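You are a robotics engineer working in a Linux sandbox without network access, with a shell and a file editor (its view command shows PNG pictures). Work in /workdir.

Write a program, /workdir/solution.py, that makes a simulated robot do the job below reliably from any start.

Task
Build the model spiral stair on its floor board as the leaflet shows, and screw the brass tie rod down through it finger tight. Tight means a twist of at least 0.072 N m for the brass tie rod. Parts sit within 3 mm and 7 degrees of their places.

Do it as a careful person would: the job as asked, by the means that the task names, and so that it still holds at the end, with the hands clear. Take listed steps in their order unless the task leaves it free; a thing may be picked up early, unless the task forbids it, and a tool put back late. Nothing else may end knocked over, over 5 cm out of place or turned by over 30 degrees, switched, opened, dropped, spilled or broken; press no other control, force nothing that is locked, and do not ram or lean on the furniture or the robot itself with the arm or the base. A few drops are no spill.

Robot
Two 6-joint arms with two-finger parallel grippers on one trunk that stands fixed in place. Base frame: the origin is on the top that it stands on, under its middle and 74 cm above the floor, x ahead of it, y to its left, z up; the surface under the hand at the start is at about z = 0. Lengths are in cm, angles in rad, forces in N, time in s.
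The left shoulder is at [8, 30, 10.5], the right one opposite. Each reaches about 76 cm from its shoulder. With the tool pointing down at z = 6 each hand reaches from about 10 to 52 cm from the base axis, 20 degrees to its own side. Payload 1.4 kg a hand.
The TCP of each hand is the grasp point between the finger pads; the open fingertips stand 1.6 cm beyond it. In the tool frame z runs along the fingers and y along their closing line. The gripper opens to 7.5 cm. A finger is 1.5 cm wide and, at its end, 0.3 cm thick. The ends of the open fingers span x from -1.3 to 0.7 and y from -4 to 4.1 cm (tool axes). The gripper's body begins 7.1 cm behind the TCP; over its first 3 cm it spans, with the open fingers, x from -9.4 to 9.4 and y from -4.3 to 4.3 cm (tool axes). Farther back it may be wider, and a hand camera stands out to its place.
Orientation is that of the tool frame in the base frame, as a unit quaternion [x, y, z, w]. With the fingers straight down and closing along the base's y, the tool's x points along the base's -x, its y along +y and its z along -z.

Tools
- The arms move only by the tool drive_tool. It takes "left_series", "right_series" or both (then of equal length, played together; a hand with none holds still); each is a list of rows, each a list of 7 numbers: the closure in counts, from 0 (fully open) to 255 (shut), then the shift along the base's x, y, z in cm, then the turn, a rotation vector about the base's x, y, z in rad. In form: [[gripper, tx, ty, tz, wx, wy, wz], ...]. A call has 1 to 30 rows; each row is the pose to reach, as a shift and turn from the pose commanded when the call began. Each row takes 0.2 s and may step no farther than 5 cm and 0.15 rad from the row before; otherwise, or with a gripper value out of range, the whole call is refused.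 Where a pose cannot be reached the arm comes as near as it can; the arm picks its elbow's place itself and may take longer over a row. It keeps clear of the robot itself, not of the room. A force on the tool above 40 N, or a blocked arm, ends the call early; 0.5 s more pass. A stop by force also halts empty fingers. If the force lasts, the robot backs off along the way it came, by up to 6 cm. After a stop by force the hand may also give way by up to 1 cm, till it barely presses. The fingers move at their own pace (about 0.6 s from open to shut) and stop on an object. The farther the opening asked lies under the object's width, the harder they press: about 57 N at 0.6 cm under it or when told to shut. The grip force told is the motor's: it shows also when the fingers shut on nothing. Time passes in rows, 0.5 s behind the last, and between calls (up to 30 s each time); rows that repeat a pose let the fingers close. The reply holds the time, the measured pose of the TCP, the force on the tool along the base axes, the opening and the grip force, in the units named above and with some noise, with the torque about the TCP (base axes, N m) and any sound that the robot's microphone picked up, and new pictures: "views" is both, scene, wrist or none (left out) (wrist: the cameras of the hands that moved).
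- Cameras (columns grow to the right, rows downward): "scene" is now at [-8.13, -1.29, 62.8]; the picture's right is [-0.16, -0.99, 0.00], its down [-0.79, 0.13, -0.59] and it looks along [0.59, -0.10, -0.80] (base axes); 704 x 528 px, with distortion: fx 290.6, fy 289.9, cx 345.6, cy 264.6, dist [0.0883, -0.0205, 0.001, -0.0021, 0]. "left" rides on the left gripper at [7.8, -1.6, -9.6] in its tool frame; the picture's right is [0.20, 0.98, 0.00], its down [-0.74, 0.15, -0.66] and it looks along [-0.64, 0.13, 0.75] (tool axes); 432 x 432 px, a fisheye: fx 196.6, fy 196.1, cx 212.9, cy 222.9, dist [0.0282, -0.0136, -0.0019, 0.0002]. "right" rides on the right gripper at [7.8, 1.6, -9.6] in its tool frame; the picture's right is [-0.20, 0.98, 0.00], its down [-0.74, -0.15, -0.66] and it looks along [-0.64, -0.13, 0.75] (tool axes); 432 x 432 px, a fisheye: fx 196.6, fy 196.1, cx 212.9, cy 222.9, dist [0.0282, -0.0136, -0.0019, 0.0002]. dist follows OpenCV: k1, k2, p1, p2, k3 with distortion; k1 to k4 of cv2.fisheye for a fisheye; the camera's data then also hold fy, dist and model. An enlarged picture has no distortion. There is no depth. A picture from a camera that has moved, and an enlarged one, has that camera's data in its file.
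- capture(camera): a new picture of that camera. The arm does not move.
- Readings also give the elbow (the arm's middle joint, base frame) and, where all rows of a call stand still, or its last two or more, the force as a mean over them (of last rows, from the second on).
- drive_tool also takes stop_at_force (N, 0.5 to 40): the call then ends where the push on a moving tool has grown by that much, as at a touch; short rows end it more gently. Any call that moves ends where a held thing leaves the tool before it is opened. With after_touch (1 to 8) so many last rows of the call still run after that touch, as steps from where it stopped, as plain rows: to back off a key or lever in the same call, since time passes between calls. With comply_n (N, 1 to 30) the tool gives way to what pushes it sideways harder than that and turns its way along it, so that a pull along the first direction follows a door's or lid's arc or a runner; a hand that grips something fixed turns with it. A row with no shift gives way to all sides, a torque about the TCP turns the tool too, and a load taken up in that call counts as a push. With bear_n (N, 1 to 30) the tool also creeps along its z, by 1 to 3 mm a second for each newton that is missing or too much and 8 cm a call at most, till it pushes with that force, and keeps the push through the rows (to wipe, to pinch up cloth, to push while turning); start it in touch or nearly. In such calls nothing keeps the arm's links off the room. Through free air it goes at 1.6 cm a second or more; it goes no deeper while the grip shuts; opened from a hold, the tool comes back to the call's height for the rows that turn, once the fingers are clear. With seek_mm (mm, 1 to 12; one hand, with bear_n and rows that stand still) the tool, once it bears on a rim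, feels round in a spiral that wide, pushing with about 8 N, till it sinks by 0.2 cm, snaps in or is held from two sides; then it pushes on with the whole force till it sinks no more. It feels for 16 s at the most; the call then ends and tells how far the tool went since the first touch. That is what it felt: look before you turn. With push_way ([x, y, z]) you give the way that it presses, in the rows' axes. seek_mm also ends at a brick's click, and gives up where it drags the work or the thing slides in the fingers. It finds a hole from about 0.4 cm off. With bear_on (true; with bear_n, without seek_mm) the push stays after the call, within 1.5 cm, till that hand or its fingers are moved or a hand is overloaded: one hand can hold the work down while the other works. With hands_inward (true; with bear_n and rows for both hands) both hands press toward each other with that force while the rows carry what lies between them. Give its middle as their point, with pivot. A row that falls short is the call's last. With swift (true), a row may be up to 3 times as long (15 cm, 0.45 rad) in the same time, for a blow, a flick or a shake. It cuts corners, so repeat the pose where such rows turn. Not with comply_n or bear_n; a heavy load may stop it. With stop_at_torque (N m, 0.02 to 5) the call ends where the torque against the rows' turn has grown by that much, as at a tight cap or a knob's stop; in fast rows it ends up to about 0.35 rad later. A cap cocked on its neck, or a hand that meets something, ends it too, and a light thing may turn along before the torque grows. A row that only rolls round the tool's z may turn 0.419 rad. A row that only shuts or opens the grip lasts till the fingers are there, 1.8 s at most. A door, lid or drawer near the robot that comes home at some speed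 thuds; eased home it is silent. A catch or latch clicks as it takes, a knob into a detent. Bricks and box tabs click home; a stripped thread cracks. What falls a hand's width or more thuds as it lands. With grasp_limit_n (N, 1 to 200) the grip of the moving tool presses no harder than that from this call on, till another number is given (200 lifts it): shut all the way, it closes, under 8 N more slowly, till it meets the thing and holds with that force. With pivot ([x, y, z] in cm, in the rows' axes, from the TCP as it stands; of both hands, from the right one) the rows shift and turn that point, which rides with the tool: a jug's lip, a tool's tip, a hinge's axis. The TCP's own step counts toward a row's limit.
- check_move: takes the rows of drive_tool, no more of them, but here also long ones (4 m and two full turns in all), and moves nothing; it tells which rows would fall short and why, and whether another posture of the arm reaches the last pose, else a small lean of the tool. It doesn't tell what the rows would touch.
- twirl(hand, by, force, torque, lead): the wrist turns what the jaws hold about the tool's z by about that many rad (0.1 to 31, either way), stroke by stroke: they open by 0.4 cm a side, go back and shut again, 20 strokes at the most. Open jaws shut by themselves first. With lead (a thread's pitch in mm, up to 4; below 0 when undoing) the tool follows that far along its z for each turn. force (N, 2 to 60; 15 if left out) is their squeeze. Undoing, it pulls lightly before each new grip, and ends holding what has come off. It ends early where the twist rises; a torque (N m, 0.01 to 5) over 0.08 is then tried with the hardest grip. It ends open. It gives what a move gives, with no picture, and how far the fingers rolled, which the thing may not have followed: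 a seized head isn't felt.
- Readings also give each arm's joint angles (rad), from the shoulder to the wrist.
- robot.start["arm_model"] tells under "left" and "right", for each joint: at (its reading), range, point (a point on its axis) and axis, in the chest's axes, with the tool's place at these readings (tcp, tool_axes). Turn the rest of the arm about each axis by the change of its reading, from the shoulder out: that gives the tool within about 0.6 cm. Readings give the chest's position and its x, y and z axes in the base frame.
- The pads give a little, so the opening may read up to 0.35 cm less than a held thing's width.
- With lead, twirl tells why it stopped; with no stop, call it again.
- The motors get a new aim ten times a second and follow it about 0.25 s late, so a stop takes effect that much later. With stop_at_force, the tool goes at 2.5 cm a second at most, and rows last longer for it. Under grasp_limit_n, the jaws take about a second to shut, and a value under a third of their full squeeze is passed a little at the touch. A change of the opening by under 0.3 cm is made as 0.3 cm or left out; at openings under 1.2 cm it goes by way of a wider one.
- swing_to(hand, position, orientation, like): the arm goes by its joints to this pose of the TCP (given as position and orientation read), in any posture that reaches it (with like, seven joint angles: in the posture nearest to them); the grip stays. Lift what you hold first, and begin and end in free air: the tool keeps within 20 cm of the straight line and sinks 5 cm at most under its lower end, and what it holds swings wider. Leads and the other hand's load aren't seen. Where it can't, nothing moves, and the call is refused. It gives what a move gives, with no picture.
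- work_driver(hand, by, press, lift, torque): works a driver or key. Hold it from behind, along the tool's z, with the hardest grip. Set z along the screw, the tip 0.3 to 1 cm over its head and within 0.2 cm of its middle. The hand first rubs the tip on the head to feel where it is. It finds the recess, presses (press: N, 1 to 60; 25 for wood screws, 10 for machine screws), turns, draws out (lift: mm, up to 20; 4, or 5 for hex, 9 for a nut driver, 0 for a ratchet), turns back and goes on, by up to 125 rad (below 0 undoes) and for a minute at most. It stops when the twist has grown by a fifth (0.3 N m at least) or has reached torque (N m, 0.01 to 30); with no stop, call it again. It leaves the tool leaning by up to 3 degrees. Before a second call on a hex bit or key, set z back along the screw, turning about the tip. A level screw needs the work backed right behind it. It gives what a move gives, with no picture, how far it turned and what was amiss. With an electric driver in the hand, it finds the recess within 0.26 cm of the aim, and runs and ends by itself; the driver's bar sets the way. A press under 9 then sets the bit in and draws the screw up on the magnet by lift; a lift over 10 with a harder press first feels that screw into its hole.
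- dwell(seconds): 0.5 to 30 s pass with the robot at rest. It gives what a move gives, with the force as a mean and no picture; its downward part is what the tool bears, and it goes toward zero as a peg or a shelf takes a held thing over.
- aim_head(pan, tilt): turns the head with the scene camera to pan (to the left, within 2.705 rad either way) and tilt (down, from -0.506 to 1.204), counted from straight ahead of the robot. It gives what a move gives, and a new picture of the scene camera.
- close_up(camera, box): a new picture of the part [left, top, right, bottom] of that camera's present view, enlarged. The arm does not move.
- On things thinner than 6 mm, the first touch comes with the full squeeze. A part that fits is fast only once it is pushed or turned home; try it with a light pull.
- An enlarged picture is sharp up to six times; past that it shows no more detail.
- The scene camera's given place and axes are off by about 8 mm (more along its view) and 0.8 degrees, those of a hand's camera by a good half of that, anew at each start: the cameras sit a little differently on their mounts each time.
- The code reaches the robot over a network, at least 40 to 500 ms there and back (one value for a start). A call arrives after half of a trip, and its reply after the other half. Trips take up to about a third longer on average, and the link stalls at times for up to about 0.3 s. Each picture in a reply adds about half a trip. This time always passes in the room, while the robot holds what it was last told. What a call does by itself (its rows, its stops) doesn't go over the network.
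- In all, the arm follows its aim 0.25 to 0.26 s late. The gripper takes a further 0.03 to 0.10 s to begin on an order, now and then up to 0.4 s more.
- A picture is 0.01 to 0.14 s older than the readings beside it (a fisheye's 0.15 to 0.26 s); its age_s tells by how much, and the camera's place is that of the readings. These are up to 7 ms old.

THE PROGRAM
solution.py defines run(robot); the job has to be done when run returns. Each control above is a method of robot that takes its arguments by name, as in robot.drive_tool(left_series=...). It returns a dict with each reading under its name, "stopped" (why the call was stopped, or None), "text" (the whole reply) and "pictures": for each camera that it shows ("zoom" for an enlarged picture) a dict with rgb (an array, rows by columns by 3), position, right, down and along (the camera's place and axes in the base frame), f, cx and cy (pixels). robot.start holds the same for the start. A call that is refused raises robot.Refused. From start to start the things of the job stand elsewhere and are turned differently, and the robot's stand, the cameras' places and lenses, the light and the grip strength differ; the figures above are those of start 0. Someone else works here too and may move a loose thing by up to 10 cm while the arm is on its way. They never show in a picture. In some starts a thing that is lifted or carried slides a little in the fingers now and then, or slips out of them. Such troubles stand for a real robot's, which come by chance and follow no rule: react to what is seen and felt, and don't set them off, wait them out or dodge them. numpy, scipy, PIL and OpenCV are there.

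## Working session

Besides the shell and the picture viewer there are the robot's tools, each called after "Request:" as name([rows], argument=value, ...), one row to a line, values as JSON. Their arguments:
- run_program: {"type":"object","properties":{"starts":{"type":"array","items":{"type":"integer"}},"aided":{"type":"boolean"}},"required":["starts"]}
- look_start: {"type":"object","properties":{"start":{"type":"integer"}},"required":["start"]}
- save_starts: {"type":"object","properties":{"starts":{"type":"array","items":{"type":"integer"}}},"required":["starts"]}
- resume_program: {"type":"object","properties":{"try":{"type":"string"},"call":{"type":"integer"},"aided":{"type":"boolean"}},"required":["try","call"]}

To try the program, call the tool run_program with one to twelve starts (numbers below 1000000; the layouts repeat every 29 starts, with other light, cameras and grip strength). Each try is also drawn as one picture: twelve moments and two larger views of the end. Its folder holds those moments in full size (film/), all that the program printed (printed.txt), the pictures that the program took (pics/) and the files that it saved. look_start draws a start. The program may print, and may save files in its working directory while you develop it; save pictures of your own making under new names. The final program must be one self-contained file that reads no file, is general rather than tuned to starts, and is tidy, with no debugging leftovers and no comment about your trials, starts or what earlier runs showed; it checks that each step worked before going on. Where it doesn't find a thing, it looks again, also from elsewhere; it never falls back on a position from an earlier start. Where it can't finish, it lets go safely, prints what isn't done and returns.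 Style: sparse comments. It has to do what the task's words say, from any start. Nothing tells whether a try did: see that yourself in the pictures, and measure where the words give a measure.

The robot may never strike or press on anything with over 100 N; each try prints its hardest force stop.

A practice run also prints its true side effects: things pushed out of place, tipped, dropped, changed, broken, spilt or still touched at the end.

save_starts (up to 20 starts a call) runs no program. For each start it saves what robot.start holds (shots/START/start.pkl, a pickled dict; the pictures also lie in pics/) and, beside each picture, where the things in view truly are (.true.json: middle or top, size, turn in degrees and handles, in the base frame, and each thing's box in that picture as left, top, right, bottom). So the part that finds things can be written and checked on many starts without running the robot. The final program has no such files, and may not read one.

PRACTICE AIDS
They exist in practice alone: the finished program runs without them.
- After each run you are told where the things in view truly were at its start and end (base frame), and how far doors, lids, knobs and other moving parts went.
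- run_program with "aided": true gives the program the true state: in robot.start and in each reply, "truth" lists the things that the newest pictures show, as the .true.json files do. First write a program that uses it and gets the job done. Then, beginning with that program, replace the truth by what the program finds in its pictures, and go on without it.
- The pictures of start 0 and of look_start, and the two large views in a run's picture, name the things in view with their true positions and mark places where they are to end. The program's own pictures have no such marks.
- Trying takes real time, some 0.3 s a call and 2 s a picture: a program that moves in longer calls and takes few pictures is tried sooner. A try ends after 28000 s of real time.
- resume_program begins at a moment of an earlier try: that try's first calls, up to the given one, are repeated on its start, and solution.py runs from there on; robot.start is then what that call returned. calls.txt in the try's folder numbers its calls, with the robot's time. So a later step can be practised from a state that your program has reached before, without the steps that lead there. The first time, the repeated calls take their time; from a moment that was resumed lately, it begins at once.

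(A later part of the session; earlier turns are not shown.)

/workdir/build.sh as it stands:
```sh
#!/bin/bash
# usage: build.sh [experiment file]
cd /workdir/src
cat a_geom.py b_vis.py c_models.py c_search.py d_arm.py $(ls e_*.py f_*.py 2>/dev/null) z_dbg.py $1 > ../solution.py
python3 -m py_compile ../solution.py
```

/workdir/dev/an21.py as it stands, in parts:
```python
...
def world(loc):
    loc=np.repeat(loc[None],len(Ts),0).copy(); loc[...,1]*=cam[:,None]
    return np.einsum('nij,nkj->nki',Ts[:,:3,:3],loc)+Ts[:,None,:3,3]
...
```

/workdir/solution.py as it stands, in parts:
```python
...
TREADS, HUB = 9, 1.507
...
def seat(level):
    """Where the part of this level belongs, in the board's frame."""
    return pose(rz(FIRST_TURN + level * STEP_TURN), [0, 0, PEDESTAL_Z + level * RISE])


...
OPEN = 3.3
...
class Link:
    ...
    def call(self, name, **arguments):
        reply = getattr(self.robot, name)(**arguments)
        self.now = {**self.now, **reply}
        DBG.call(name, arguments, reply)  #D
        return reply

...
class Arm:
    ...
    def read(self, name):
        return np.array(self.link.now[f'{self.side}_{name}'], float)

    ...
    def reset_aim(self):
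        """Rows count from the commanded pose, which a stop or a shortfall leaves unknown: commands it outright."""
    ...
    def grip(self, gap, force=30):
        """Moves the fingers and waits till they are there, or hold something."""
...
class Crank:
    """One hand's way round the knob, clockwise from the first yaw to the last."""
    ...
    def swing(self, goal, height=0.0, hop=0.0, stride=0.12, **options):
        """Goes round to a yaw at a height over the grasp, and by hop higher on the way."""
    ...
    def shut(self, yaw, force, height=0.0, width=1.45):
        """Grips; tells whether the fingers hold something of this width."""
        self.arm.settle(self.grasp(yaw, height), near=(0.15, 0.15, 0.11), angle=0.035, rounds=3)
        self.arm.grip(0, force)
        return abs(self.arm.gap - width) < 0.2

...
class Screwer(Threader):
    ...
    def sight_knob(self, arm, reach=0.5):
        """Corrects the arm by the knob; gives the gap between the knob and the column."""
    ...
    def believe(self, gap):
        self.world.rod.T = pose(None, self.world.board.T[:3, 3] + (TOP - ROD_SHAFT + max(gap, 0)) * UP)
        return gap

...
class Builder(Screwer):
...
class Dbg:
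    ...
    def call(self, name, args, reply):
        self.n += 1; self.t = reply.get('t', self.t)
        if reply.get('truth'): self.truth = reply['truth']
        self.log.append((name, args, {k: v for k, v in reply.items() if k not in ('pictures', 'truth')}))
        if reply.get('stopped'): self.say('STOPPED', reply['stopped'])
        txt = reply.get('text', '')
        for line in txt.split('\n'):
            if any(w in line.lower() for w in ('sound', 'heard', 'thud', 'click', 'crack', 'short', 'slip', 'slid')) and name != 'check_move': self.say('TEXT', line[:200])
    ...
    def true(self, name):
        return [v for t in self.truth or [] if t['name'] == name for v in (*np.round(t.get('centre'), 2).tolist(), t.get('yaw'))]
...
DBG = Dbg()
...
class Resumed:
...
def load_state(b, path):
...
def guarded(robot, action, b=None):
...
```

Request:
resume_program(try="051_start154", call=999, aided=true)

```text
start 154: the program ran to its end; ended at 1594 s after 68 calls; force stops 0; side effects: none; picture: runs/053_start154/film.png
truly, at the start (base frame, cm): stair floor board middle [31.1, -9.3, 3.2], turned -88.0 degrees; stair tread middle [26.2, 8.7, 3.3], turned 179.0 degrees; stair tread middle [20.1, -28.9, 3.3], turned 88.0 degrees; stair tread middle [15.8, -16.3, 3.3], turned -61.0 degrees; stair tread middle [46.0, -16.9, 3.3], turned -15.0 degrees; stair tread middle [15.2, 16.3, 3.3], turned 65.0 degrees; stair tread middle [31.6, -33.6, 3.3], turned -36.0 degrees; stair tread middle [45.0, 5.5, 3.3], turned 5.0 degrees; stair tread middle [33.3, -24.8, 3.3], turned -20.0 degrees; stair tread middle [41.9, 15.7, 3.3], turned -74.0 degrees; stair landing middle [48.6, -28.1, 3.4], turned -112.0 degrees; brass tie rod middle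 [25.4, 19.1, 9.6], turned 90.0 degrees; fire log pack middle [35.0, 35.0, 0.9], turned -82.0 degrees; brick panel pack middle [24.5, 35.0, 0.8], turned -10.0 degrees; brown card box right lid wing middle [32.5, 45.9, 0.2], turned to 0.0 degrees (shut 90.0, open 0.0); brown card box right back ear middle [23.8, 44.8, 0.2], turned to 0.0 degrees (shut 90.0, open 0.0)
truly, at the end (base frame, cm): stair floor board middle [30.9, -9.4, 3.2], turned -87.0 degrees; stair tread middle [28.6, -8.1, 6.5], turned 150.0 degrees; stair tread middle [28.3, -9.4, 8.0], turned 180.0 degrees; stair tread middle [28.6, -10.6, 9.5], turned -151.0 degrees; stair tread middle [32.1, -11.7, 14.0], turned -63.0 degrees; stair tread middle [33.2, -8.3, 18.5], turned 26.0 degrees; stair tread middle [30.8, -12.0, 12.5], turned -92.0 degrees; stair tread middle [33.1, -10.8, 15.5], turned -33.0 degrees; stair tread middle [33.5, -9.5, 17.0], turned -3.0 degrees; stair tread middle [29.6, -11.6, 11.0], turned -122.0 degrees; stair landing middle [30.8, -6.2, 20.0], turned 56.0 degrees; brass tie rod middle [30.9, -9.4, 11.3], turned 77.0 degrees; brown card box back wall middle [23.8, 55.0, 0.2], turned to -0.0 degrees (shut 90.0, open 0.0); brown card box middle [14.8, 55.0, 0.2], turned -90.0 degrees; brown card box right back ear middle [23.8, 44.8, 0.2], turned to 0.0 degrees (shut 90.0, open 0.0); brown card box lid middle [32.3, 55.0, 0.2], turned to -0.0 degrees (shut 90.0, open 0.0)
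truly, parts that move: brown card box right lid wing turns from 90 (shut) to 0 (open) degrees: 0 at the start, 0 to 0 on the way, 0 at the end; brown card box right back ear turns from 90 (shut) to 0 (open) degrees: 0 at the start, 0 to 0 on the way, 0 at the end; brown card box back wall turns from 90 (shut) to 0 (open) degrees: -0 at the start, -0 to -0 on the way, -0 at the end; brown card box lid turns from 90 (shut) to 0 (open) degrees: -0 at the start, -0 to -0 on the way, -0 at the end
7.0] [(6.5, 150.0), (8.0, 179.0), (9.5, -152.0), (11.0, -122.0), (12.5, -93.0), (14.0, -64.0), (15.5, -35.0), (17.0, -5.0), (18.4, 24.0), (20.0, 54.0)] gap 3.33 0.1 [-0.02  0.07  0.02]
shut rod [31.0, -9.4, 11.3, -165.0] board [31.0, -9.4, 3.2, -87.0] [(6.5, 150.0), (8.0, 179.0), (9.5, -152.0), (11.0, -122.0), (12.5, -93.0), (13.9, -64.0), (15.4, -35.0), (16.9, -5.0), (18.4, 24.0), (20.0, 54.0)] gap 1.43 36.8 [0.09 0.09 0.02]
stroke True 14 rod [31.0, -9.4, 11.3, -175.0] board [31.0, -9.4, 3.2, -87.0] [(6.5, 150.0), (8.0, 179.0), (9.5, -152.0), (11.0, -122.0), (12.5, -93.0), (14.0, -64.0), (15.5, -35.0), (16.9, -5.0), (18.4, 24.0), (20.0, 54.0)] gap 1.43 36.3 [0.03 0.08 0.04]
open rod [31.0, -9.4, 11.3, -175.0] board [31.0, -9.4, 3.2, -87.0] [(6.5, 150.0), (8.0, 179.0), (9.5, -152.0), (11.0, -122.0), (12.5, -93.0), (14.0, -64.0), (15.5, -35.0), (17.0, -5.0), (18.4, 24.0), (20.0, 54.0)] gap 3.33 0.1 [-0.01 -0.01 -0.04]
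shut 40 rod [31.0, -9.3, 11.3, -175.0] board [31.0, -9.3, 3.2, -87.0] [(6.5, 150.0), (8.0, 179.0), (9.5, -152.0), (11.0, -122.0), (12.5, -93.0), (14.0, -64.0), (15.5, -35.0), (16.9, -5.0), (18.4, 24.0), (20.0, 54.0)] gap 1.43 36.2 [-0.18 -0.04  0.03]
slackened 100 rod [31.0, -9.4, 11.3, -94.0] board [30.9, -9.4, 3.2, -87.0] [(6.5, 150.0), (8.0, 179.0), (9.5, -152.0), (11.0, -122.0), (12.5, -92.0), (14.0, -63.0), (15.5, -34.0), (17.0, -4.0), (18.5, 25.0), (20.0, 55.0)] gap 1.31 29.1 [-0.01  0.15 -0.07]
shut 200 rod [30.9, -9.4, 11.3, -94.0] board [30.9, -9.4, 3.2, -87.0] [(6.5, 150.0), (8.0, 179.0), (9.5, -152.0), (11.0, -122.0), (12.5, -93.0), (14.0, -63.0), (15.5, -34.0), (17.0, -4.0), (18.5, 25.0), (20.0, 55.0)] gap 1.45 56.7 [-0.09 -0.03  0.  ]
slackened 99 rod [30.9, -9.4, 11.3, -13.0] board [30.9, -9.4, 3.2, -87.0] [(6.5, 150.0), (8.0, 179.0), (9.5, -152.0), (11.0, -122.0), (12.5, -92.0), (14.0, -63.0), (15.5, -34.0), (17.0, -4.0), (18.5, 25.0), (20.0, 56.0)] gap 1.4 56.3 [ 0.03  0.13 -0.05]
shut 200 rod [30.9, -9.4, 11.3, -12.0] board [30.9, -9.4, 3.2, -87.0] [(6.5, 150.0), (8.0, 179.0), (9.5, -152.0), (11.0, -122.0), (12.5, -92.0), (14.0, -63.0), (15.5, -34.0), (17.0, -4.0), (18.5, 25.0), (20.0, 56.0)] gap 1.45 56.0 [ 0.18 -0.17  0.03]
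slackened 99 rod [30.9, -9.4, 11.3, 77.0] board [30.9, -9.4, 3.2, -87.0] [(6.5, 150.0), (8.0, 180.0), (9.5, -152.0), (11.0, -122.0), (12.5, -92.0), (14.0, -63.0), (15.5, -33.0), (17.0, -3.0), (18.5, 26.0), (20.0, 56.0)] gap 1.4 56.4 [ 0.03  0.1  -0.07]
real 238 cpu 12 stack 10 tight False twist 0.0 0 []
```

```bash
cd /workdir; cut -c1-330 runs/053_start154/printed.txt; grep -E "STOPPED|sight knob" runs/053_start154/log.txt | cut -c1-200
```

```text
begin rod [31.0, -9.3, 11.3, -73.0] board [31.0, -9.3, 3.2, -87.0] [(6.5, 150.0), (8.0, 179.0), (9.5, -152.0), (11.0, -122.0), (12.5, -93.0), (14.0, -64.0), (15.5, -35.0), (17.0, -6.0), (18.5, 23.0), (20.0, 53.0)] gap 3.33 0.0 [0.03 0.02 0.  ]
[{'name': 'brass tie rod', 'centre': [31.0, -9.3, 11.3], 'size': [1.6, 1.6, 18.0], 'yaw': -73.0, 'tilt': 0, 'foot_top_z': [2.3, 20.3]}]
over rod [31.0, -9.3, 11.3, -73.0] board [31.0, -9.3, 3.2, -87.0] [(6.5, 150.0), (8.0, 179.0), (9.5, -152.0), (11.0, -122.0), (12.5, -93.0), (14.0, -64.0), (15.5, -35.0), (17.0, -6.0), (18.5, 23.0), (20.0, 53.0)] gap 3.33 0.1 [ 0.02 -0.02 -0.02]
shut rod [31.0, -9.3, 11.3, -73.0] board [31.0, -9.3, 3.2, -87.0] [(6.5, 150.0), (8.0, 179.0), (9.5, -152.0), (11.0, -122.0), (12.5, -93.0), (14.0, -64.0), (15.5, -35.0), (17.0, -6.0), (18.5, 23.0), (20.0, 54.0)] gap 1.43 37.2 [-0.03  0.07 -0.03]
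stroke True 16 rod [31.0, -9.3, 11.3, -86.0] board [31.0, -9.3, 3.2, -87.0] [(6.5, 150.0), (8.0, 179.0), (9.5, -152.0), (11.0, -122.0), (12.5, -93.0), (14.0, -63.0), (15.4, -35.0), (16.9, -6.0), (18.4, 23.0), (20.0, 54.0)] gap 1.43 37.3 [0.   0.15 0.04]
open rod [31.0, -9.3, 11.3, -86.0] board [31.0, -9.3, 3.2, -87.0] [(6.5, 150.0), (8.0, 179.0), (9.5, -152.0), (11.0, -122.0), (12.5, -93.0), (14.0, -63.0), (15.5, -35.0), (17.0, -6.0), (18.5, 23.0), (20.0, 54.0)] gap 3.31 0.0 [-0.02 -0.03  0.  ]
over rod [31.0, -9.3, 11.3, -86.0] board [31.0, -9.3, 3.2, -87.0] [(6.5, 150.0), (8.0, 179.0), (9.5, -152.0), (11.0, -122.0), (12.5, -93.0), (14.0, -63.0), (15.5, -35.0), (17.0, -6.0), (18.5, 23.0), (20.0, 54.0)] gap 3.31 0.0 [-0.01  0.02  0.01]
shut rod [31.0, -9.3, 11.3, -86.0] board [31.0, -9.3, 3.2, -87.0] [(6.5, 150.0), (8.0, 179.0), (9.5, -152.0), (11.0, -122.0), (12.5, -93.0), (13.9, -63.0), (15.5, -35.0), (16.9, -6.0), (18.4, 23.0), (20.0, 54.0)] gap 1.45 36.2 [ 0.12 -0.12 -0.02]
stroke False 99 rod [31.0, -9.4, 11.3, -165.0] board [31.0, -9.4, 3.2, -87.0] [(6.5, 150.0), (8.0, 179.0), (9.5, -152.0), (11.0, -122.0), (12.5, -93.0), (14.0, -64.0), (15.4, -35.0), (16.9, -6.0), (18.4, 23.0), (20.0, 54.0)] gap 1.43 34.3 [-0.07  0.09  0.12]
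open rod [31.0, -9.4, 11.3, -165.0] board [31.0, -9.4, 3.2, -87.0] [(6.5, 150.0), (8.0, 179.0), (9.5, -152.0), (11.0, -122.0), (12.5, -93.0), (14.0, -64.0), (15.5, -35.0), (17.0, -5.0), (18.4, 24.0), (20.0, 54.0)] gap 3.33 0.1 [ 0.01 -0.06  0.02]
over rod [31.0, -9.4, 11.3, -165.0] board [31.0, -9.4, 3.2, -87.0] [(6.5, 150.0), (8.0, 179.0), (9.5, -152.0), (11.0, -122.0), (12.5, -93.0), (14.0, -64.0), (15.5, -35.0), (17.0, -5.0), (18.4, 24.0), (20.0, 54.0)] gap 3.33 0.1 [-0.02  0.07  0.02]
shut rod [31.0, -9.4, 11.3, -165.0] board [31.0, -9.4, 3.2, -87.0] [(6.5, 150.0), (8.0, 179.0), (9.5, -152.0), (11.0, -122.0), (12.5, -93.0), (13.9, -64.0), (15.4, -35.0), (16.9, -5.0), (18.4, 24.0), (20.0, 54.0)] gap 1.43 36.8 [0.09 0.09 0.02]
stroke True 14 rod [31.0, -9.4, 11.3, -175.0] board [31.0, -9.4, 3.2, -87.0] [(6.5, 150.0), (8.0, 179.0), (9.5, -152.0), (11.0, -122.0), (12.5, -93.0), (14.0, -64.0), (15.5, -35.0), (16.9, -5.0), (18.4, 24.0), (20.0, 54.0)] gap 1.43 36.3 [0.03 0.08 0.04]
open rod [31.0, -9.4, 11.3, -175.0] board [31.0, -9.4, 3.2, -87.0] [(6.5, 150.0), (8.0, 179.0), (9.5, -152.0), (11.0, -122.0), (12.5, -93.0), (14.0, -64.0), (15.5, -35.0), (17.0, -5.0), (18.4, 24.0), (20.0, 54.0)] gap 3.33 0.1 [-0.01 -0.01 -0.04]
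shut 40 rod [31.0, -9.3, 11.3, -175.0] board [31.0, -9.3, 3.2, -87.0] [(6.5, 150.0), (8.0, 179.0), (9.5, -152.0), (11.0, -122.0), (12.5, -93.0), (14.0, -64.0), (15.5, -35.0), (16.9, -5.0), (18.4, 24.0), (20.0, 54.0)] gap 1.43 36.2 [-0.18 -0.04  0.03]
slackened 100 rod [31.0, -9.4, 11.3, -94.0] board [30.9, -9.4, 3.2, -87.0] [(6.5, 150.0), (8.0, 179.0), (9.5, -152.0), (11.0, -122.0), (12.5, -92.0), (14.0, -63.0), (15.5, -34.0), (17.0, -4.0), (18.5, 25.0), (20.0, 55.0)] gap 1.31 29.1 [-0.01  0.15 -0.07]
shut 200 rod [30.9, -9.4, 11.3, -94.0] board [30.9, -9.4, 3.2, -87.0] [(6.5, 150.0), (8.0, 179.0), (9.5, -152.0), (11.0, -122.0), (12.5, -93.0), (14.0, -63.0), (15.5, -34.0), (17.0, -4.0), (18.5, 25.0), (20.0, 55.0)] gap 1.45 56.7 [-0.09 -0.03  0.  ]
slackened 99 rod [30.9, -9.4, 11.3, -13.0] board [30.9, -9.4, 3.2, -87.0] [(6.5, 150.0), (8.0, 179.0), (9.5, -152.0), (11.0, -122.0), (12.5, -92.0), (14.0, -63.0), (15.5, -34.0), (17.0, -4.0), (18.5, 25.0), (20.0, 56.0)] gap 1.4 56.3 [ 0.03  0.13 -0.05]
shut 200 rod [30.9, -9.4, 11.3, -12.0] board [30.9, -9.4, 3.2, -87.0] [(6.5, 150.0), (8.0, 179.0), (9.5, -152.0), (11.0, -122.0), (12.5, -92.0), (14.0, -63.0), (15.5, -34.0), (17.0, -4.0), (18.5, 25.0), (20.0, 56.0)] gap 1.45 56.0 [ 0.18 -0.17  0.03]
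slackened 99 rod [30.9, -9.4, 11.3, 77.0] board [30.9, -9.4, 3.2, -87.0] [(6.5, 150.0), (8.0, 180.0), (9.5, -152.0), (11.0, -122.0), (12.5, -92.0), (14.0, -63.0), (15.5, -33.0), (17.0, -3.0), (18.5, 26.0), (20.0, 56.0)] gap 1.4 56.4 [ 0.03  0.1  -0.07]
real 238 cpu 12 stack 10 tight False twist 0.0 0 []
[6 1511s] sight knob [ 0.05 -0.    0.05] in hand [-0.09 -0.09  1.49] 0.689 0.812 innov [-1.4  -1.77 -0.22  0.1   0.14  0.6 ]
[11 1517s] STOPPED stopped in row 4 (right hand): the torque grew by the amount asked; the commanded pose is now the measured one
[18 1521s] sight knob [-0.02  0.    0.06] in hand [0.15 0.28 1.52] 0.698 0.836 innov [-0.4   0.34  0.2  -0.02 -0.21 -0.55]
[30 1540s] sight knob [-0.02  0.    0.04] in hand [-0.01  0.23  1.6 ] 0.691 0.865 innov [ 0.78 -0.59 -0.24  0.08  0.   -0.31]
[35 1546s] STOPPED stopped in row 4 (right hand): the torque grew by the amount asked; the commanded pose is now the measured one
[43 1552s] sight knob [0.   0.02 0.03] in hand [-0.06 -0.01  1.53] 0.662 0.73 innov [ 0.37  0.14 -0.41 -0.6   0.72 -0.16]
[54 1571s] sight knob [-0.    0.01  0.05] in hand [ 0.24 -0.34  1.48] 0.643 0.709 innov [ 0.74  2.08  0.41  0.47 -0.48 -0.42]
[63 1586s] sight knob [0.01 0.01 0.05] in hand [ 0.18 -0.05  1.49] 0.689 0.696 innov [ 0.79 -0.35  0.12 -0.21  0.22 -0.53]
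```

```bash
cd /workdir; grep -n "torque" src/x_exp*.py | cut -c1-220; cat dev/an56.py; ls dev | tr '\n' ' '; ls dev/*.md dev/*.txt 2>/dev/null
```

```text
src/x_exp10.py:41:            DBG.say('  ', tag, 'lag', (arm.aim - arm.joints) * 1000, 'F', arm.read('contact_force'), 'M', arm.read('wrist_torque'), 'gap', arm.gap, arm.read('gripper_force'))
src/x_exp11.py:17:            DBG.say('  ', tag, 'lag', ((arm.aim - arm.joints) * 1000).round(1), 'F', arm.read('contact_force'), 'M', arm.read('wrist_torque'), 'gap', arm.gap, arm.read('gripper_force'), 'yaw', np.degree
src/x_exp11.py:37:                arm.send(np.vstack([rows, rows[-1], rows[-1]]), stop_at_torque=0.12); state(f'end {k}')
src/x_exp12.py:14:            DBG.say('  ', tag, 'tw', c.twist(), 'lag', ((arm.aim - arm.joints) * 1000).round()[4:], 'Fz', arm.read('contact_force')[2], 'M', arm.read('wrist_torque')[:2], 'gap', arm.gap, arm.read('gripp
src/x_exp22.py:22:            print('force', force, 'depth', depth, 'stride', stride, 'hand', round(math.degrees(crank.yaw - y0), 1), 'twist', round(math.degrees(t0), 1), round(math.degrees(t1), 1), arm.gap, arm.read('gr
src/x_exp23.py:9:        print(tag, 'rod', rod, 'board', DBG.true('stair floor board'), parts, 'gap', arm.gap, arm.read('gripper_force'), arm.read('wrist_torque'))
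exec(open('/workdir/dev/lib.py').read())
import sys
from multiprocessing import Pool
def twist(v, B, gap, L):
    hid=[(gripper_model(round(gap,1)),np.eye(4)),(ROD.solids,L)]
    low=BOARD.solids+[s for k in range(4) for s in placed(TREAD.solids,seat(k))]
    up=[s for k in range(4,10) for s in placed(kind_at(k).solids,seat(k))]
    B2,sh,_=fit(low,B,[v],hid+[(up,B)],0.3,sigma=(0.1,0.1,0.1,0.01,0.01,0.05))
    k=9
    rest=BOARD.solids+[s for j in range(10) if j!=k for s in placed(kind_at(j).solids,seat(j))]
    best=max((fit(kind_at(k).solids,B@seat(k)@pose(rz(t)),[v],hid+[(rest,B)],0.25,sigma=(0.03,0.03,0.03,0.003,0.003,0.1)) for t in (-0.1,-0.05,0,0.05,0.1)),key=lambda f:f[2])
    return np.degrees(wrap(heading(inv(B2@seat(k))@best[0])))
def one(run):
    log,data=load(run)
    tw=[twist(vs[0],i['B'],i['gap'],i['L']) for t,n,vs,i in data if t=='knob']
    return run+' '+' '.join(f'{t:.0f}'+(' |' if j==5 else '') for j,t in enumerate(tw))
runs=sorted(os.path.basename(r) for p in sys.argv[1:] for r in glob.glob(f'/workdir/runs/{p}_start*'))
with Pool(4) as p:
    for r in p.imap(one,runs): print(r,flush=True)
F1.pkl P1.pkl P2.pkl an1.py an10.py an11.py an12.py an13.py an14.py an15.py an16.py an17.py an18.py an19.py an2.py an20.py an21.py an22.py an23.py an24.py an25.py an26.py an27.py an28.py an29.py an3.py an30.py an31.py an32.py an33.py an34.py an35.py an36.py an37.py an38.py an39.py an4.py an40.py an41.py an42.py an5.py an50.py an51.py an52.py an53.py an54.py an55.py an56.py an6.py an60.py an61.py an62.py an63.py an7.py an8.py an9.py ba.py base0.py base1.py cal2.py calib.py dbg.py ed.py exp1.py exp2.py exp3.py final.py head.py kin.py lib.py mod0.py mod1.py mont.py stalls.py t.py undef.py vis.py 
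```

```bash
cd /workdir; for d in runs/051_start*; do echo $d $(grep -E "STROKE" $d/log.txt | tail -7 | awk '{printf "%s%s(%s) ", $4, ($11=="True"?"S":""), $6}'); done; for d in runs/044_start*; do echo $d $(grep -E "STROKE" $d/log.txt | tail -7 | awk '{printf "%s%s(%s) ", $4, ($11=="True"?"S":""), $6}'); done
```

```text
runs/051_start110 90(0.104) 90(0.087) 90(0.068) 90(0.05) 90(0.028) 28S(0.021) 15S(0.026)
runs/051_start111 89(0.109) 90(0.091) 90(0.074) 90(0.056) 90(0.029) 12S(0.018) 11S(0.021)
runs/051_start112 100(0.107) 100(0.085) 100(0.065) 100(0.048) 100(0.027) 18S(0.015) 11S(0.022)
runs/051_start113 90(0.09) 90(0.076) 90(0.05) 90(0.036) 90(0.016) 40S(0.0) 10S(-0.009)
runs/051_start114 100(0.097) 100(0.08) 100(0.056) 100(0.041) 99(0.023) 21S(0.015) 16S(0.019)
runs/051_start115 100(0.073) 100(0.058) 100(0.061) 100(0.054) 100(0.047) 14S(0.034) 3S(0.036)
runs/051_start128 100(0.096) 100(0.077) 100(0.057) 100(0.039) 99(0.024) 29S(0.006) 4S(0.007)
runs/051_start129 100(0.129) 100(0.108) 100(0.094) 100(0.066) 100(0.046) 33S(0.033) 4S(0.037)
runs/051_start130 90(0.104) 89(0.088) 90(0.07) 89(0.112) 90(0.07) 4S(0.045) 5S(0.039)
runs/051_start146 100(0.135) 100(0.116) 100(0.097) 100(0.076) 100(0.058) 78S(0.042) 4S(0.036)
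runs/051_start152 90(0.094) 90(0.077) 90(0.062) 90(0.044) 90(0.028) 57S(0.017) 3S(0.012)
runs/051_start154 100(0.039) 99(0.035) 7S(0.032) 16S(0.043) 6S(0.046) 49S(0.045) 6S(0.039)
runs/044_start116 100(0.114) 100(0.101) 99(0.087) 100(0.07) 100(0.052) 55S(0.048) 4S(0.055)
runs/044_start117 99(0.099) 99(0.088) 99(0.072) 99(0.059) 99(0.045) 11S(0.036) 4S(0.039)
runs/044_start118 100(0.124) 100(0.11) 100(0.091) 100(0.116) 100(0.075) 5S(0.052) 6S(0.052)
runs/044_start119 100(0.126) 100(0.106) 100(0.089) 100(0.074) 99(0.053) 49S(0.052) 10S(0.055)
runs/044_start120 100(0.145) 99(0.121) 99(0.101) 100(0.077) 100(0.059) 91S(0.042) 20S(0.032)
runs/044_start121 80(0.083) 80(0.069) 80(0.055) 80(0.036) 80(0.022) 11S(0.013) 13S(0.022)
runs/044_start122 100(0.058) 100(0.022) 100(0.006) 2S(-0.007) 0(-0.006) 2S(-0.002) 2S(-0.001)
runs/044_start123
runs/044_start124 100(0.076) 100(0.068) 100(0.048) 100(0.034) 99(0.015) 9S(0.01) 14S(0.013)
runs/044_start125 100(0.107) 100(0.087) 100(0.068) 100(0.124) 100(0.05) 39S(0.013) 14S(0.007)
runs/044_start126 90(0.12) 90(0.101) 89(0.087) 90(0.066) 89(0.053) 17S(0.042) 4S(0.039)
runs/044_start127 90(0.119) 89(0.103) 90(0.087) 90(0.068) 90(0.05) 74S(0.039) 14S(0.032)
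```

```bash
cd /workdir; sed -e 's/tw=\[twist(vs\[0\],i\[.B.\],i\[.gap.\],i\[.L.\]) for t,n,vs,i in data if t==.knob.\]/tw=[(n,twist(vs[0],i["B"],i["gap"],i["L"])) for t,n,vs,i in data if t=="knob"]/' -e "s/f'{t:.0f}'+/f'{t[0]}:{t[1]:.1f}'+/" dev/an56.py > dev/an57.py; sed -i 's#/workdir/runs/{p}_start\*#/workdir/runs/{p}#' dev/an57.py; python3 dev/an57.py 051_start154 051_start130 051_start128 051_start110; sed -n 1312,1345p runs/051_start154/log.txt | cut -c1-200
```

```text
051_start110 550:0.5 553:-0.5 556:0.6 559:1.7 562:1.0 565:0.8 | 568:-0.6 597:0.1 604:0.1 618:0.1 637:-0.6 663:-0.5 670:0.1 678:-0.6 687:0.9 694:1.0 700:0.2 707:-0.6 714:0.9 723:0.9 730:-0.7 739:-3.0 747:-3.9
051_start128 502:0.1 505:-0.1 508:-0.1 511:0.0 514:0.1 517:0.1 | 520:1.0 528:-0.1 541:-0.1 561:-0.1 605:-0.2 611:0.0 617:0.5 623:-0.3 630:-0.3 636:-0.4 644:-0.7 651:-0.4 657:-0.4 663:-4.0 670:-3.7
051_start130 508:0.0 511:1.0 514:0.2 517:1.4 520:-0.1 523:-0.4 | 526:0.6 533:0.5 542:0.6 552:-1.1 589:0.5 626:-0.2 632:0.4 638:0.5 645:0.5 651:-0.3 657:-1.1 663:-0.3 669:0.6 675:-1.2 681:-3.7 689:-3.5
051_start154 822:0.0 825:-1.1 828:0.0 831:-0.2 834:-0.6 837:0.3 | 840:-1.0 850:0.2 939:-1.6 946:-0.9 952:-1.6 960:-0.9 967:-2.8 973:-1.8 982:-1.5 989:-0.5 995:-1.4 1002:-2.9 1008:-1.1 1016:-2.3 1036:-8.1 1039:-8.1 1042:-7.8 1045:-7.7 1048:-8.4 1051:-8.3 1054:-7.8 1072:-7.6 1075:-7.7 1078:-7.5 1081:-7.4 1084:-7.9 1087:-7.9 1090:-7.6 1099:-6.9 1105:-6.8 1111:-6.5 1138:-5.8 1141:-5.8 1144:-4.9 1147:-4.6 1150:-6.0 1153:-5.1 1156:-5.2 1164:-5.1 1173:-6.0
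[930 1340s] STROKE 100 gap 0.22 grip 1.47 17.0 stopped False M [-0.03  0.04  0.06] [] [] []
[932 1345s]     settle [-1.12  0.9   0.72 -0.1  -0.11  0.13]
[935 1354s] STROKE 100 gap 0.201 grip 1.5 16.3 stopped False M [ 0.03 -0.01  0.02] [] [] []
[939 1359s] sight knob [-0.03 -0.01  0.13] in hand [0.08 0.16 1.59] 0.895 0.735 innov [-0.39 -0.18 -0.35  0.18 -0.11  0.48]
[939 1359s]     settle [-1.77  0.59  0.13 -0.34 -0.01 -0.05]
[940 1362s]       pulse [ 0.    0.    0.    4.42 -7.72  0.  ] got [ -1.62   0.05   0.52   9.32 -12.14  -0.35] slack [ 0.    0.    0.    9.15 19.71  0.  ]
[940 1362s]     settle [ 0.99  0.64  0.13 -0.59 -0.85 -0.13]
[942 1371s] STROKE 100 gap 0.158 grip 1.45 32.6 stopped False M [ 0.01 -0.02  0.04] [] [] []
[946 1376s] sight knob [-0.03 -0.    0.13] in hand [0.16 0.12 1.59] 0.894 0.821 innov [-0.03 -0.29  0.12  0.03 -0.03 -0.04]
[946 1376s]     settle [-1.15 -0.08 -0.47 -0.09  0.15  0.46]
[948 1386s] STROKE 100 gap 0.133 grip 1.43 37.0 stopped False M [-0.12 -0.01  0.07] [] [] []
[952 1391s] sight knob [-0.01 -0.    0.13] in hand [0.19 0.2  1.6 ] 0.89 0.653 innov [-0.13 -0.07 -0.07 -0.08 -0.01 -0.09]
[952 1391s]     settle [-1.86 -0.44 -0.85 -0.11  0.13  0.49]
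[953 1394s]       pulse [ 5.99  0.    0.    7.49  7.23 -3.28] got [ 6.3   0.35 -0.73  1.27  2.27 -4.33] slack [ 7.85  0.    0.    6.21 12.36 18.12]
[953 1394s]     settle [-0.83 -1.63 -0.82  0.    0.28 -0.06]
[954 1395s]       pulse [0.   0.   0.   7.11 5.45 0.  ] got [ 0.8  -0.15  0.39  5.5   8.93  1.29] slack [ 0.    0.    0.    9.94 15.33  0.  ]
[954 1395s]     settle [-0.35  0.16 -0.26  0.6   0.25  0.07]
[956 1404s] STROKE 100 gap 0.12 grip 1.47 32.6 stopped False M [0.01 0.03 0.03] [] [] []
[960 1409s] sight knob [-0.03  0.    0.1 ] in hand [-0.03  0.21  1.62] 0.883 0.764 innov [ 0.34 -0.28  0.14  0.01  0.01 -0.01]
[960 1409s]     settle [-2.36  1.49  0.06  0.   -0.15  0.5 ]
[961 1412s]       pulse [7.94 0.   0.   3.06 0.   0.  ] got [ 6.93  0.91 -0.34  5.41  0.37 -0.19] slack [ 7.66  0.    0.   10.91  0.    0.  ]
[961 1412s]     settle [-0.    0.5   0.43  0.21 -0.41  0.1 ]
[963 1420s] STROKE 100 gap 0.099 grip 1.43 35.3 stopped False M [0.01 0.   0.05] [] [] []
[967 1426s] sight knob [-0.04  0.    0.08] in hand [0.15 0.1  1.52] 0.792 0.757 innov [-0.53 -0.04 -0.09  0.1  -0.22  1.77]
[967 1426s]     settle [-1.1  -0.39  0.09 -0.17  0.11 -1.38]
[969 1436s] STROKE 100 gap 0.08 grip 1.43 36.5 stopped False M [-0.2   0.   -0.01] [] [] []
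[973 1441s] sight knob [-0.04 -0.    0.06] in hand [0.18 0.15 1.5 ] 0.677 0.748 innov [-0.97  0.89 -0.11 -0.27  0.16  7.56]
[973 1441s]     settle [-2.01 -1.22  0.07  0.25 -0.1  -7.08]
[974 1444s]       pulse [ 0.    0.    0.   -4.44  4.95 70.61] got [ -0.46   0.29  -0.32 -10.86   2.53  68.21] slack [ 0.    0.    0.   23.99 13.24 15.6 ]
[974 1444s]     settle [-1.58 -1.54 -0.12  0.48 -1.31 -3.49]
[975 1445s]       pulse [ 0.    0.    0.    0.    6.01 38.12] got [ 0.61  0.25 -0.32  0.26  5.27 40.33] slack [ 0.    0.    0.    0.   14.69 17.04]
[975 1445s]     settle [-0.15 -0.64  0.02  0.98 -2.23 -1.31]
[976 1446s]       pulse [  0.   -16.05  18.11 -18.74   4.08   7.72] got [ -2.22 -11.32  22.93 -17.91   2.79   8.35] slack [ 0.   19.45 24.69 20.14 15.13 15.71]
[978 1453s] STROKE 100 gap 0.061 grip 1.45 33.0 stopped False M [-0.14 -0.05  0.06] [] [] []
```

```bash
cd /workdir; cat src/x_exp11.py src/x_exp12.py | cut -c1-250
```

```text
def tr(name):
    return [(np.round(t.get('centre'), 2).tolist(), t.get('yaw')) for t in DBG.truth or [] if t['name'] == name]
def run(robot):
    t0 = time.time()
    b = Builder(Resumed(robot, 0)); w = b.world
    try:
        load_state(b, '/workdir/runs/016_start0/state_turning.pkl'); table = pickle.load(open('/workdir/runs/016_start0/table.pkl', 'rb'))
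        arm = b.arms[1]; DBG.quiet = True
        tilt, first, last = 0.45, np.radians(90), 0.0
        def path(yaws, dz=0):
            qs = []
            for yaw in yaws:
                v = np.polyval(table, yaw); arm.lean, arm.offset = rot(v[3:]), v[:3]
                qs.append(arm.solve(raised(w.rod.T, dz) @ turning_grasp(yaw, tilt)))
            return np.array(qs)
        def state(tag):
            DBG.say('  ', tag, 'lag', ((arm.aim - arm.joints) * 1000).round(1), 'F', arm.read('contact_force'), 'M', arm.read('wrist_torque'), 'gap', arm.gap, arm.read('gripper_force'), 'yaw', np.degrees(heading(arm.tool @ inv(turning_grasp(0, tilt))
        def led(qs):
            d = np.diff(qs, axis=0)
            return qs[1:] + np.sign(d) * (np.abs(d) > 1e-3 * np.abs(d).max() / 0.08) * Arm.FRICTION
        def back(frm):
            arm.send(np.vstack([led(path(np.linspace(frm, first, 13))), path([first])]))
        def probe():
            q = arm.aim.copy(); e = []
            for s in (0.03, -0.03):
                arm.send([q + s / 2, q + s, q + s, q + s]); e.append(arm.aim - arm.joints)
            arm.send([q]); DBG.say('probe', np.array(e) * 1000, 'mean', np.mean(e, 0) * 1000)
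        yaw = last
        for k in range(22):
            back(yaw)
            if k % 3 == 0:
                before = arm.offset.copy(); gap = b.sight_knob(arm); table[2, :3] += 0.6 * (arm.offset - before)
                DBG.say('STROKE', k, 'gap', gap, 'shift', (arm.offset - before) * 10, tr('brass tie rod'), tr('stair floor board'))
            arm.grip(0, 12)
            rows = led(path(np.linspace(first, last, 17), -0.05))
            try:
                arm.send(np.vstack([rows, rows[-1], rows[-1]]), stop_at_torque=0.12); state(f'end {k}')
            except Halted as e:
                state(f'stopped {k}'); DBG.say(b.link.now['text'])
                arm.send([arm.aim] * 3); state('held')
                arm.grip(2.6, 12); state('open')
                break
            arm.grip(2.6, 12)
        yaw = heading(arm.tool @ inv(turning_grasp(0, tilt)))
        path([yaw]); b.sight_knob(arm)
        arm.line(raised(arm.tool, 4)); probe()
        q = arm.joints; T = arm.chain.fk(q)
        r = b.link.call('swing_to', hand=arm.side, position=T[:3, 3].tolist(), orientation=Rotation.from_matrix(T[:3, :3]).as_quat().tolist()); arm.aim = q
        DBG.say(r['text']); state('swung'); probe()
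        arm.line(w.rod.T @ turning_grasp(yaw, tilt))
        arm.follow(path(np.linspace(yaw, 0.6, 12)[1:])); b.sight_knob(arm)
        arm.grip(0, 25)
        rows = led(path(np.linspace(0.6, first, 20)))
        for i in range(0, len(rows), 2): arm.send([rows[i]] * 3); state('undo')
        for force in (8, 15, 30, 57):
            arm.grip(2.6, 12); arm.settle(w.rod.T @ turning_grasp(first, tilt), near=(0.1, 0.1, 0.1), angle=0.03, rounds=2)
            b.sight_knob(arm); arm.grip(0, force)
            for i, row in enumerate(led(path(np.linspace(first, last, 19)))):
                arm.send([row] * 3); state(f'F{force}')
                if i % 6 == 5: b.link.picture('scene'); state('pic')
            arm.grip(2.6, 12); back(last)
        b.link.picture('scene'); state('pic')
    except Exception as e:
        import traceback
        DBG.say(traceback.format_exc()); print('ERR', repr(e))
    finally:
        DBG.save()
        print('real', time.time() - t0, 'stack', len(b.world.stack))
def tr(name):
    return [(np.round(t.get('centre'), 2).tolist(), t.get('yaw')) for t in DBG.truth or [] if t['name'] == name]
def run(robot):
    t0 = time.time()
    b = Builder(Resumed(robot, 0)); w = b.world
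    try:
        load_state(b, '/workdir/runs/016_start0/state_turning.pkl'); table = pickle.load(open('/workdir/runs/016_start0/table.pkl', 'rb'))
        arm = b.arms[1]; DBG.quiet = True
        first, last = np.radians(90), 0.0
        c = Crank(arm, w, 0.45, last); c.errors = table
        w.rod.T[2, 3] = 2.6
        def state(tag):
            corner = apply(arm.tool, [0.4, 0, 1.6])[2] - TOP
            DBG.say('  ', tag, 'tw', c.twist(), 'lag', ((arm.aim - arm.joints) * 1000).round()[4:], 'Fz', arm.read('contact_force')[2], 'M', arm.read('wrist_torque')[:2], 'gap', arm.gap, arm.read('gripper_force'), 'yaw', round(np.degrees(heading(arm.
        for k, force in enumerate([20] * 16 + [25, 25, 25, 40, 40, 57, 57, 57, 57, 57]):
            c.swing(first)
            if k % 5 == 0:
                z = w.rod.T[2, 3]
                before = arm.offset.copy(); gap = b.sight_knob(arm); table[2, :3] += 0.6 * (arm.offset - before)
                w.rod.T[2, 3] = z; arm.offset = np.polyval(table, first)[:3]
            arm.settle(c.grasp(first), near=(0.15, 0.15, 0.12), angle=0.03, rounds=2)
            arm.grip(0, force)
            for to in np.linspace(first, last, 2 if k < 14 else 7)[1:]:
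                c.swing(to, rest=False); state(f'{k} F{force}')
            arm.grip(2.4, force)
            w.rod.T[2, 3] = max(w.rod.T[2, 3] - 0.0175, 2.29)
            if any('crack' in r.get('text', '') for _, _, r in DBG.log[-12:]): break
        b.link.picture('scene'); state('pic')
    except Exception as e:
        import traceback
        DBG.say(traceback.format_exc()); print('ERR', repr(e))
    finally:
        DBG.save()
        print('real', time.time() - t0, 'stack', len(b.world.stack))
```

```bash
cd /workdir; grep -l " tw " runs/*/log.txt runs/*/printed.txt 2>/dev/null | head; for f in $(grep -l " tw " runs/*/log.txt runs/*/printed.txt 2>/dev/null | head -1); do grep -E " tw |TEXT|STOPPED" $f | cut -c1-220 | tail -110; done
```

```text
runs/018_start0/log.txt
[6 1401s]    0 F20 tw 0.125 lag [ 8. 17.] Fz -0.4 M [-0.04  0.01] gap 1.46 16.7 yaw 0 tip 0.84 13.0 64.0 ([32.5, -8.0, 3.2], -90.0)
[12 1416s]    1 F20 tw 0.087 lag [ 7. 11.] Fz -1.6 M [ 0.09 -0.1 ] gap 1.46 16.7 yaw 0 tip 0.71 -77.0 64.0 ([32.5, -8.0, 3.2], -90.0)
[16 1429s]    2 F20 tw 0.03 lag [-0. 14.] Fz -0.4 M [ 0.08 -0.05] gap 1.46 16.7 yaw 0 tip 0.82 -168.0 64.0 ([32.5, -8.0, 3.2], -90.0)
[20 1441s]    3 F20 tw 0.063 lag [-0. 14.] Fz 0.2 M [-0.06  0.01] gap 1.46 16.8 yaw 0 tip 0.73 102.0 64.0 ([32.5, -8.0, 3.2], -90.0)
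[24 1453s]    4 F20 tw 0.074 lag [ 2. 16.] Fz 1.1 M [-0.03  0.  ] gap 1.46 16.8 yaw 0 tip 0.78 13.0 64.0 ([32.5, -8.0, 3.2], -90.0)
[30 1467s]    5 F20 tw 0.083 lag [-1. 12.] Fz -0.1 M [-0.01  0.02] gap 1.46 16.5 yaw 0 tip 0.73 -77.0 64.0 ([32.5, -8.0, 3.2], -90.0)
[34 1479s]    6 F20 tw 0.077 lag [ 3. 15.] Fz 0.7 M [-0.02  0.06] gap 1.46 16.4 yaw 0 tip 0.74 -167.0 64.0 ([32.5, -8.0, 3.2], -90.0)
[38 1492s]    7 F20 tw 0.073 lag [-0. 13.] Fz 0.7 M [-0.05  0.03] gap 1.46 16.6 yaw 0 tip 0.63 103.0 64.0 ([32.5, -8.0, 3.2], -90.0)
[43 1505s]    8 F20 tw 0.096 lag [ 8. 15.] Fz 1.0 M [ 0.01 -0.01] gap 1.46 16.2 yaw 0 tip 0.68 13.0 64.0 ([32.5, -8.0, 3.2], -90.0)
[47 1517s]    9 F20 tw 0.089 lag [ 8. 19.] Fz 0.3 M [ 0.04 -0.08] gap 1.46 16.3 yaw 0 tip 0.68 -77.0 64.0 ([32.5, -8.0, 3.2], -90.0)
[56 1536s]    10 F20 tw 0.095 lag [ 5. 15.] Fz -4.5 M [-0.05  0.05] gap 1.46 16.5 yaw 0 tip 0.56 -167.0 64.0 ([32.5, -8.0, 3.2], -90.0)
[60 1549s]    11 F20 tw 0.096 lag [ 8. 12.] Fz -0.5 M [-0.03  0.02] gap 1.46 16.5 yaw 0 tip 0.73 103.0 64.0 ([32.5, -8.0, 3.2], -90.0)
[64 1561s]    12 F20 tw 0.116 lag [11. 16.] Fz -1.4 M [-0.07 -0.01] gap 1.46 16.1 yaw 0 tip 0.69 13.0 64.0 ([32.5, -8.0, 3.2], -90.0)
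[68 1573s]    13 F20 tw 0.081 lag [ 5. 13.] Fz -2.3 M [-0.01  0.03] gap 1.46 16.7 yaw 0 tip 0.7 -77.0 64.0 ([32.5, -8.0, 3.2], -90.0)
[73 1584s]    14 F20 tw 0.095 lag [ 9. 12.] Fz 6.4 M [-0.03  0.13] gap 1.46 16.7 yaw 75 tip 0.51 -91.0 63.0 ([32.5, -8.0, 3.2], -90.0)
[74 1586s]    14 F20 tw 0.089 lag [13. 16.] Fz 4.9 M [-0.04 -0.04] gap 1.46 16.7 yaw 60 tip 0.53 -106.0 63.0 ([32.5, -8.0, 3.2], -90.0)
[75 1588s]    14 F20 tw 0.083 lag [ 8. 15.] Fz 3.9 M [-0.01  0.02] gap 1.46 16.8 yaw 45 tip 0.55 -121.0 63.0 ([32.5, -8.0, 3.2], -90.0)
[76 1590s]    14 F20 tw 0.116 lag [ 8. 12.] Fz -4.6 M [-0.01 -0.03] gap 1.46 16.6 yaw 30 tip 0.56 -136.0 63.0 ([32.5, -8.0, 3.2], -90.0)
[77 1592s]    14 F20 tw 0.145 lag [15. 16.] Fz -5.0 M [-0.05 -0.04] gap 1.46 16.7 yaw 15 tip 0.56 -151.0 63.0 ([32.5, -8.0, 3.2], -90.0)
[78 1594s]    14 F20 tw 0.103 lag [12. 16.] Fz -4.9 M [-0.01  0.05] gap 1.46 17.0 yaw 0 tip 0.54 -166.0 63.0 ([32.5, -8.0, 3.2], -90.0)
[85 1607s]    15 F20 tw 0.13 lag [ 5. 14.] Fz 4.6 M [-0.01 -0.04] gap 1.46 17.2 yaw 75 tip 0.42 179.0 63.0 ([32.5, -8.0, 3.2], -90.0)
[86 1609s]    15 F20 tw 0.097 lag [ 5. 11.] Fz 3.6 M [0.04 0.04] gap 1.46 16.5 yaw 60 tip 0.44 164.0 63.0 ([32.5, -8.0, 3.2], -90.0)
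[87 1611s]    15 F20 tw 0.086 lag [ 3. 10.] Fz 3.1 M [-0.02  0.08] gap 1.46 17.4 yaw 45 tip 0.46 149.0 62.0 ([32.5, -8.0, 3.2], -90.0)
[88 1613s]    15 F20 tw 0.113 lag [ 9. 17.] Fz -4.3 M [-0.04 -0.07] gap 1.46 17.3 yaw 30 tip 0.46 135.0 61.0 ([32.5, -8.0, 3.2], -90.0)
[89 1615s]    15 F20 tw 0.136 lag [10. 15.] Fz -5.5 M [ 0.02 -0.07] gap 1.46 17.1 yaw 15 tip 0.48 119.0 60.0 ([32.5, -8.0, 3.2], -90.0)
[90 1617s]    15 F20 tw 0.087 lag [ 6. 17.] Fz -4.7 M [0.   0.05] gap 1.46 16.5 yaw 0 tip 0.47 105.0 59.0 ([32.5, -8.0, 3.2], -90.0)
[94 1626s]    16 F25 tw 0.133 lag [ 9. 17.] Fz 5.9 M [-0.06  0.14] gap 1.44 21.2 yaw 76 tip 0.58 91.0 59.0 ([32.5, -8.0, 3.2], -90.0)
[95 1628s]    16 F25 tw 0.157 lag [16. 22.] Fz 5.8 M [0.01 0.04] gap 1.44 21.5 yaw 61 tip 0.62 76.0 59.0 ([32.5, -8.0, 3.2], -90.0)
[96 1630s]    16 F25 tw 0.181 lag [11. 23.] Fz 5.7 M [-0.07  0.09] gap 1.44 21.5 yaw 46 tip 0.63 61.0 59.0 ([32.5, -8.0, 3.2], -90.0)
[97 1632s]    16 F25 tw 0.199 lag [12. 25.] Fz -0.1 M [0.04 0.  ] gap 1.46 21.7 yaw 31 tip 0.64 49.0 59.0 ([32.5, -8.0, 3.2], -90.0)
[98 1634s]    16 F25 tw 0.207 lag [ 9. 27.] Fz 0.6 M [0.06 0.01] gap 1.48 23.1 yaw 16 tip 0.64 41.0 59.0 ([32.5, -8.0, 3.2], -90.0)
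[99 1636s]    16 F25 tw 0.157 lag [ 1. 18.] Fz 0.4 M [ 0.1  -0.04] gap 1.46 22.0 yaw 0 tip 0.65 41.0 59.0 ([32.5, -8.0, 3.2], -90.0)
[103 1646s]    17 F25 tw 0.22 lag [12. 25.] Fz 4.4 M [-0.07  0.18] gap 1.48 21.8 yaw 76 tip 0.56 40.0 59.0 ([32.4, -8.0, 3.2], -90.0)
[104 1648s]    17 F25 tw 0.099 lag [10. 15.] Fz 4.3 M [-0.01  0.04] gap 1.46 21.3 yaw 61 tip 0.61 36.0 59.0 ([32.4, -8.0, 3.2], -90.0)
[105 1650s]    17 F25 tw 0.175 lag [12. 21.] Fz 3.6 M [-0.06  0.1 ] gap 1.44 22.1 yaw 46 tip 0.63 36.0 59.0 ([32.4, -8.0, 3.2], -90.0)
[106 1652s]    17 F25 tw 0.133 lag [ 0. 15.] Fz 0.3 M [ 0.04 -0.01] gap 1.46 23.2 yaw 30 tip 0.64 33.0 58.0 ([32.4, -8.0, 3.2], -90.0)
[107 1654s]    17 F25 tw 0.221 lag [ 3. 27.] Fz -3.4 M [ 0.01 -0.01] gap 1.44 21.8 yaw 16 tip 0.63 32.0 58.0 ([32.4, -8.0, 3.2], -90.0)
[108 1656s]    17 F25 tw 0.071 lag [-8. 15.] Fz -4.0 M [ 0.03 -0.05] gap 1.46 23.4 yaw 0 tip 0.67 32.0 58.0 ([32.4, -8.0, 3.2], -90.0)
[113 1668s]    18 F25 tw 0.16 lag [13. 24.] Fz 5.8 M [-0.02  0.04] gap 1.44 21.9 yaw 76 tip 0.51 32.0 58.0 ([32.4, -8.0, 3.2], -90.0)
[114 1670s]    18 F25 tw 0.213 lag [12. 27.] Fz 5.5 M [-0.03  0.04] gap 1.46 23.9 yaw 61 tip 0.54 31.0 58.0 ([32.4, -8.0, 3.2], -90.0)
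[115 1672s]    18 F25 tw 0.219 lag [ 9. 21.] Fz 4.5 M [-0.04  0.13] gap 1.44 22.0 yaw 46 tip 0.55 31.0 58.0 ([32.4, -8.0, 3.2], -90.0)
[116 1674s]    18 F25 tw 0.229 lag [ 8. 24.] Fz 0.0 M [ 0.06 -0.01] gap 1.48 23.8 yaw 31 tip 0.57 30.0 58.0 ([32.4, -8.0, 3.2], -90.0)
[117 1676s]    18 F25 tw 0.178 lag [-1. 22.] Fz -0.2 M [ 0.04 -0.03] gap 1.44 21.7 yaw 16 tip 0.57 30.0 58.0 ([32.4, -8.0, 3.2], -90.0)
[118 1678s]    18 F25 tw 0.27 lag [ 4. 33.] Fz -0.9 M [0.07 0.01] gap 1.48 23.6 yaw 1 tip 0.59 29.0 58.0 ([32.4, -8.0, 3.2], -90.0)
[122 1687s]    19 F40 tw 0.132 lag [10. 18.] Fz 5.4 M [-0.04  0.09] gap 1.44 33.2 yaw 76 tip 0.55 28.0 58.0 ([32.4, -8.0, 3.2], -90.0)
[123 1689s]    19 F40 tw 0.323 lag [10. 32.] Fz 4.9 M [0.   0.05] gap 1.46 34.4 yaw 62 tip 0.57 27.0 58.0 ([32.4, -8.0, 3.2], -90.0)
[124 1691s]    19 F40 tw 0.177 lag [12. 21.] Fz 4.7 M [-0.08  0.04] gap 1.44 33.9 yaw 46 tip 0.58 20.0 58.0 ([32.4, -8.0, 3.2], -90.0)
[125 1693s]    19 F40 tw 0.243 lag [11. 34.] Fz -5.0 M [ 0.05 -0.04] gap 1.43 32.5 yaw 31 tip 0.59 20.0 58.0 ([32.4, -8.0, 3.2], -90.0)
[126 1695s]    19 F40 tw 0.157 lag [-2. 20.] Fz -4.1 M [ 0.06 -0.02] gap 1.41 31.0 yaw 15 tip 0.61 19.0 58.0 ([32.4, -8.0, 3.2], -90.0)
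[127 1697s] STOPPED stopped in row 5 (right hand): the held thing left the tool; the commanded pose is now the measured one
```

```bash
cd /workdir; cat > src/x_exp24.py <<'EOF'
def run(robot):
    b = Builder(Resumed(robot, 154))
    load_state(b, '/workdir/runs/051_start154/state_1032.pkl')
    def truth(tag, arm, pic=True):
        M, F, T = arm.read('wrist_torque'), arm.read('contact_force'), arm.tool
        r = (T[:3, 3] - b.world.rod.T[:3, 3]) / 100
        lag = (arm.aim - arm.joints) * 1000
        if pic: b.link.call('capture', camera='right')
        print(tag, 'rod', DBG.true('brass tie rod')[-1:], 'land', DBG.true('stair landing')[-1:], 'Mz %.3f Maxis %.3f Mtool %.3f' % (M[2], M[2] + np.cross(r, F)[2], M @ T[:3, 2]), 'F', F.round(0), 'lag', lag.round(0), 'gap', arm.gap, arm.read('gripper_force'))
    def action(b):
        for arm in b.arms:
            arm.aim = arm.joints; arm.reset_aim()
        b.world.rod_drawn = True; b.world.held = None
        b.world.stack = [seat(level) for level in range(TREADS + 1)]
        b.believe(0.04)
        arm = b.arms[1]
        crank = Crank(b.world, arm, 0.5, np.radians([100, 0]))
        for k in range(6):
            crank.swing(crank.last, hop=0.4); g = b.sight_knob(arm)
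            crank.shut(crank.last, 58)
            try:
                crank.swing(crank.first, stride=0.09, rest=False)
            except Halted as e: print(e)
            truth(f'slackened {g:.3f}', arm)
            arm.grip(OPEN, 20)
        for k in range(9):
            crank.swing(crank.first, hop=0.4)
            g = b.sight_knob(arm)
            crank.shut(crank.first, 40)
            truth(f'shut {g:.3f}', arm)
            try:
                for to in np.linspace(crank.first, crank.last, 6)[1:]:
                    crank.swing(to, stride=0.09, rest=False)
                    truth(f'  {k} {math.degrees(crank.yaw):.0f}', arm)
            except Halted as e: print(e)
            arm.grip(OPEN, 20)
            if any('crack' in r.get('text', '') for _, _, r in DBG.log[-20:]): print('CRACK'); break
    guarded(robot, action, b)
EOF
./build.sh x_exp24.py; python3 dev/undef.py solution.py | grep -v "unused local"; grep -h STROKE runs/0[3-5]*/log.txt | awk '$11=="True" && $6>0.12' | wc -l;  grep -h STROKE runs/0[3-5]*/log.txt | awk '$6>0.12' | wc -l; grep STROKE runs/0[3-5]*/log.txt | awk '$11=="True" && $6>0.12' | cut -c1-150
```

```text
unused globals ['os', 'run', 'standing_grasps']
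unused methods []
0
998
```

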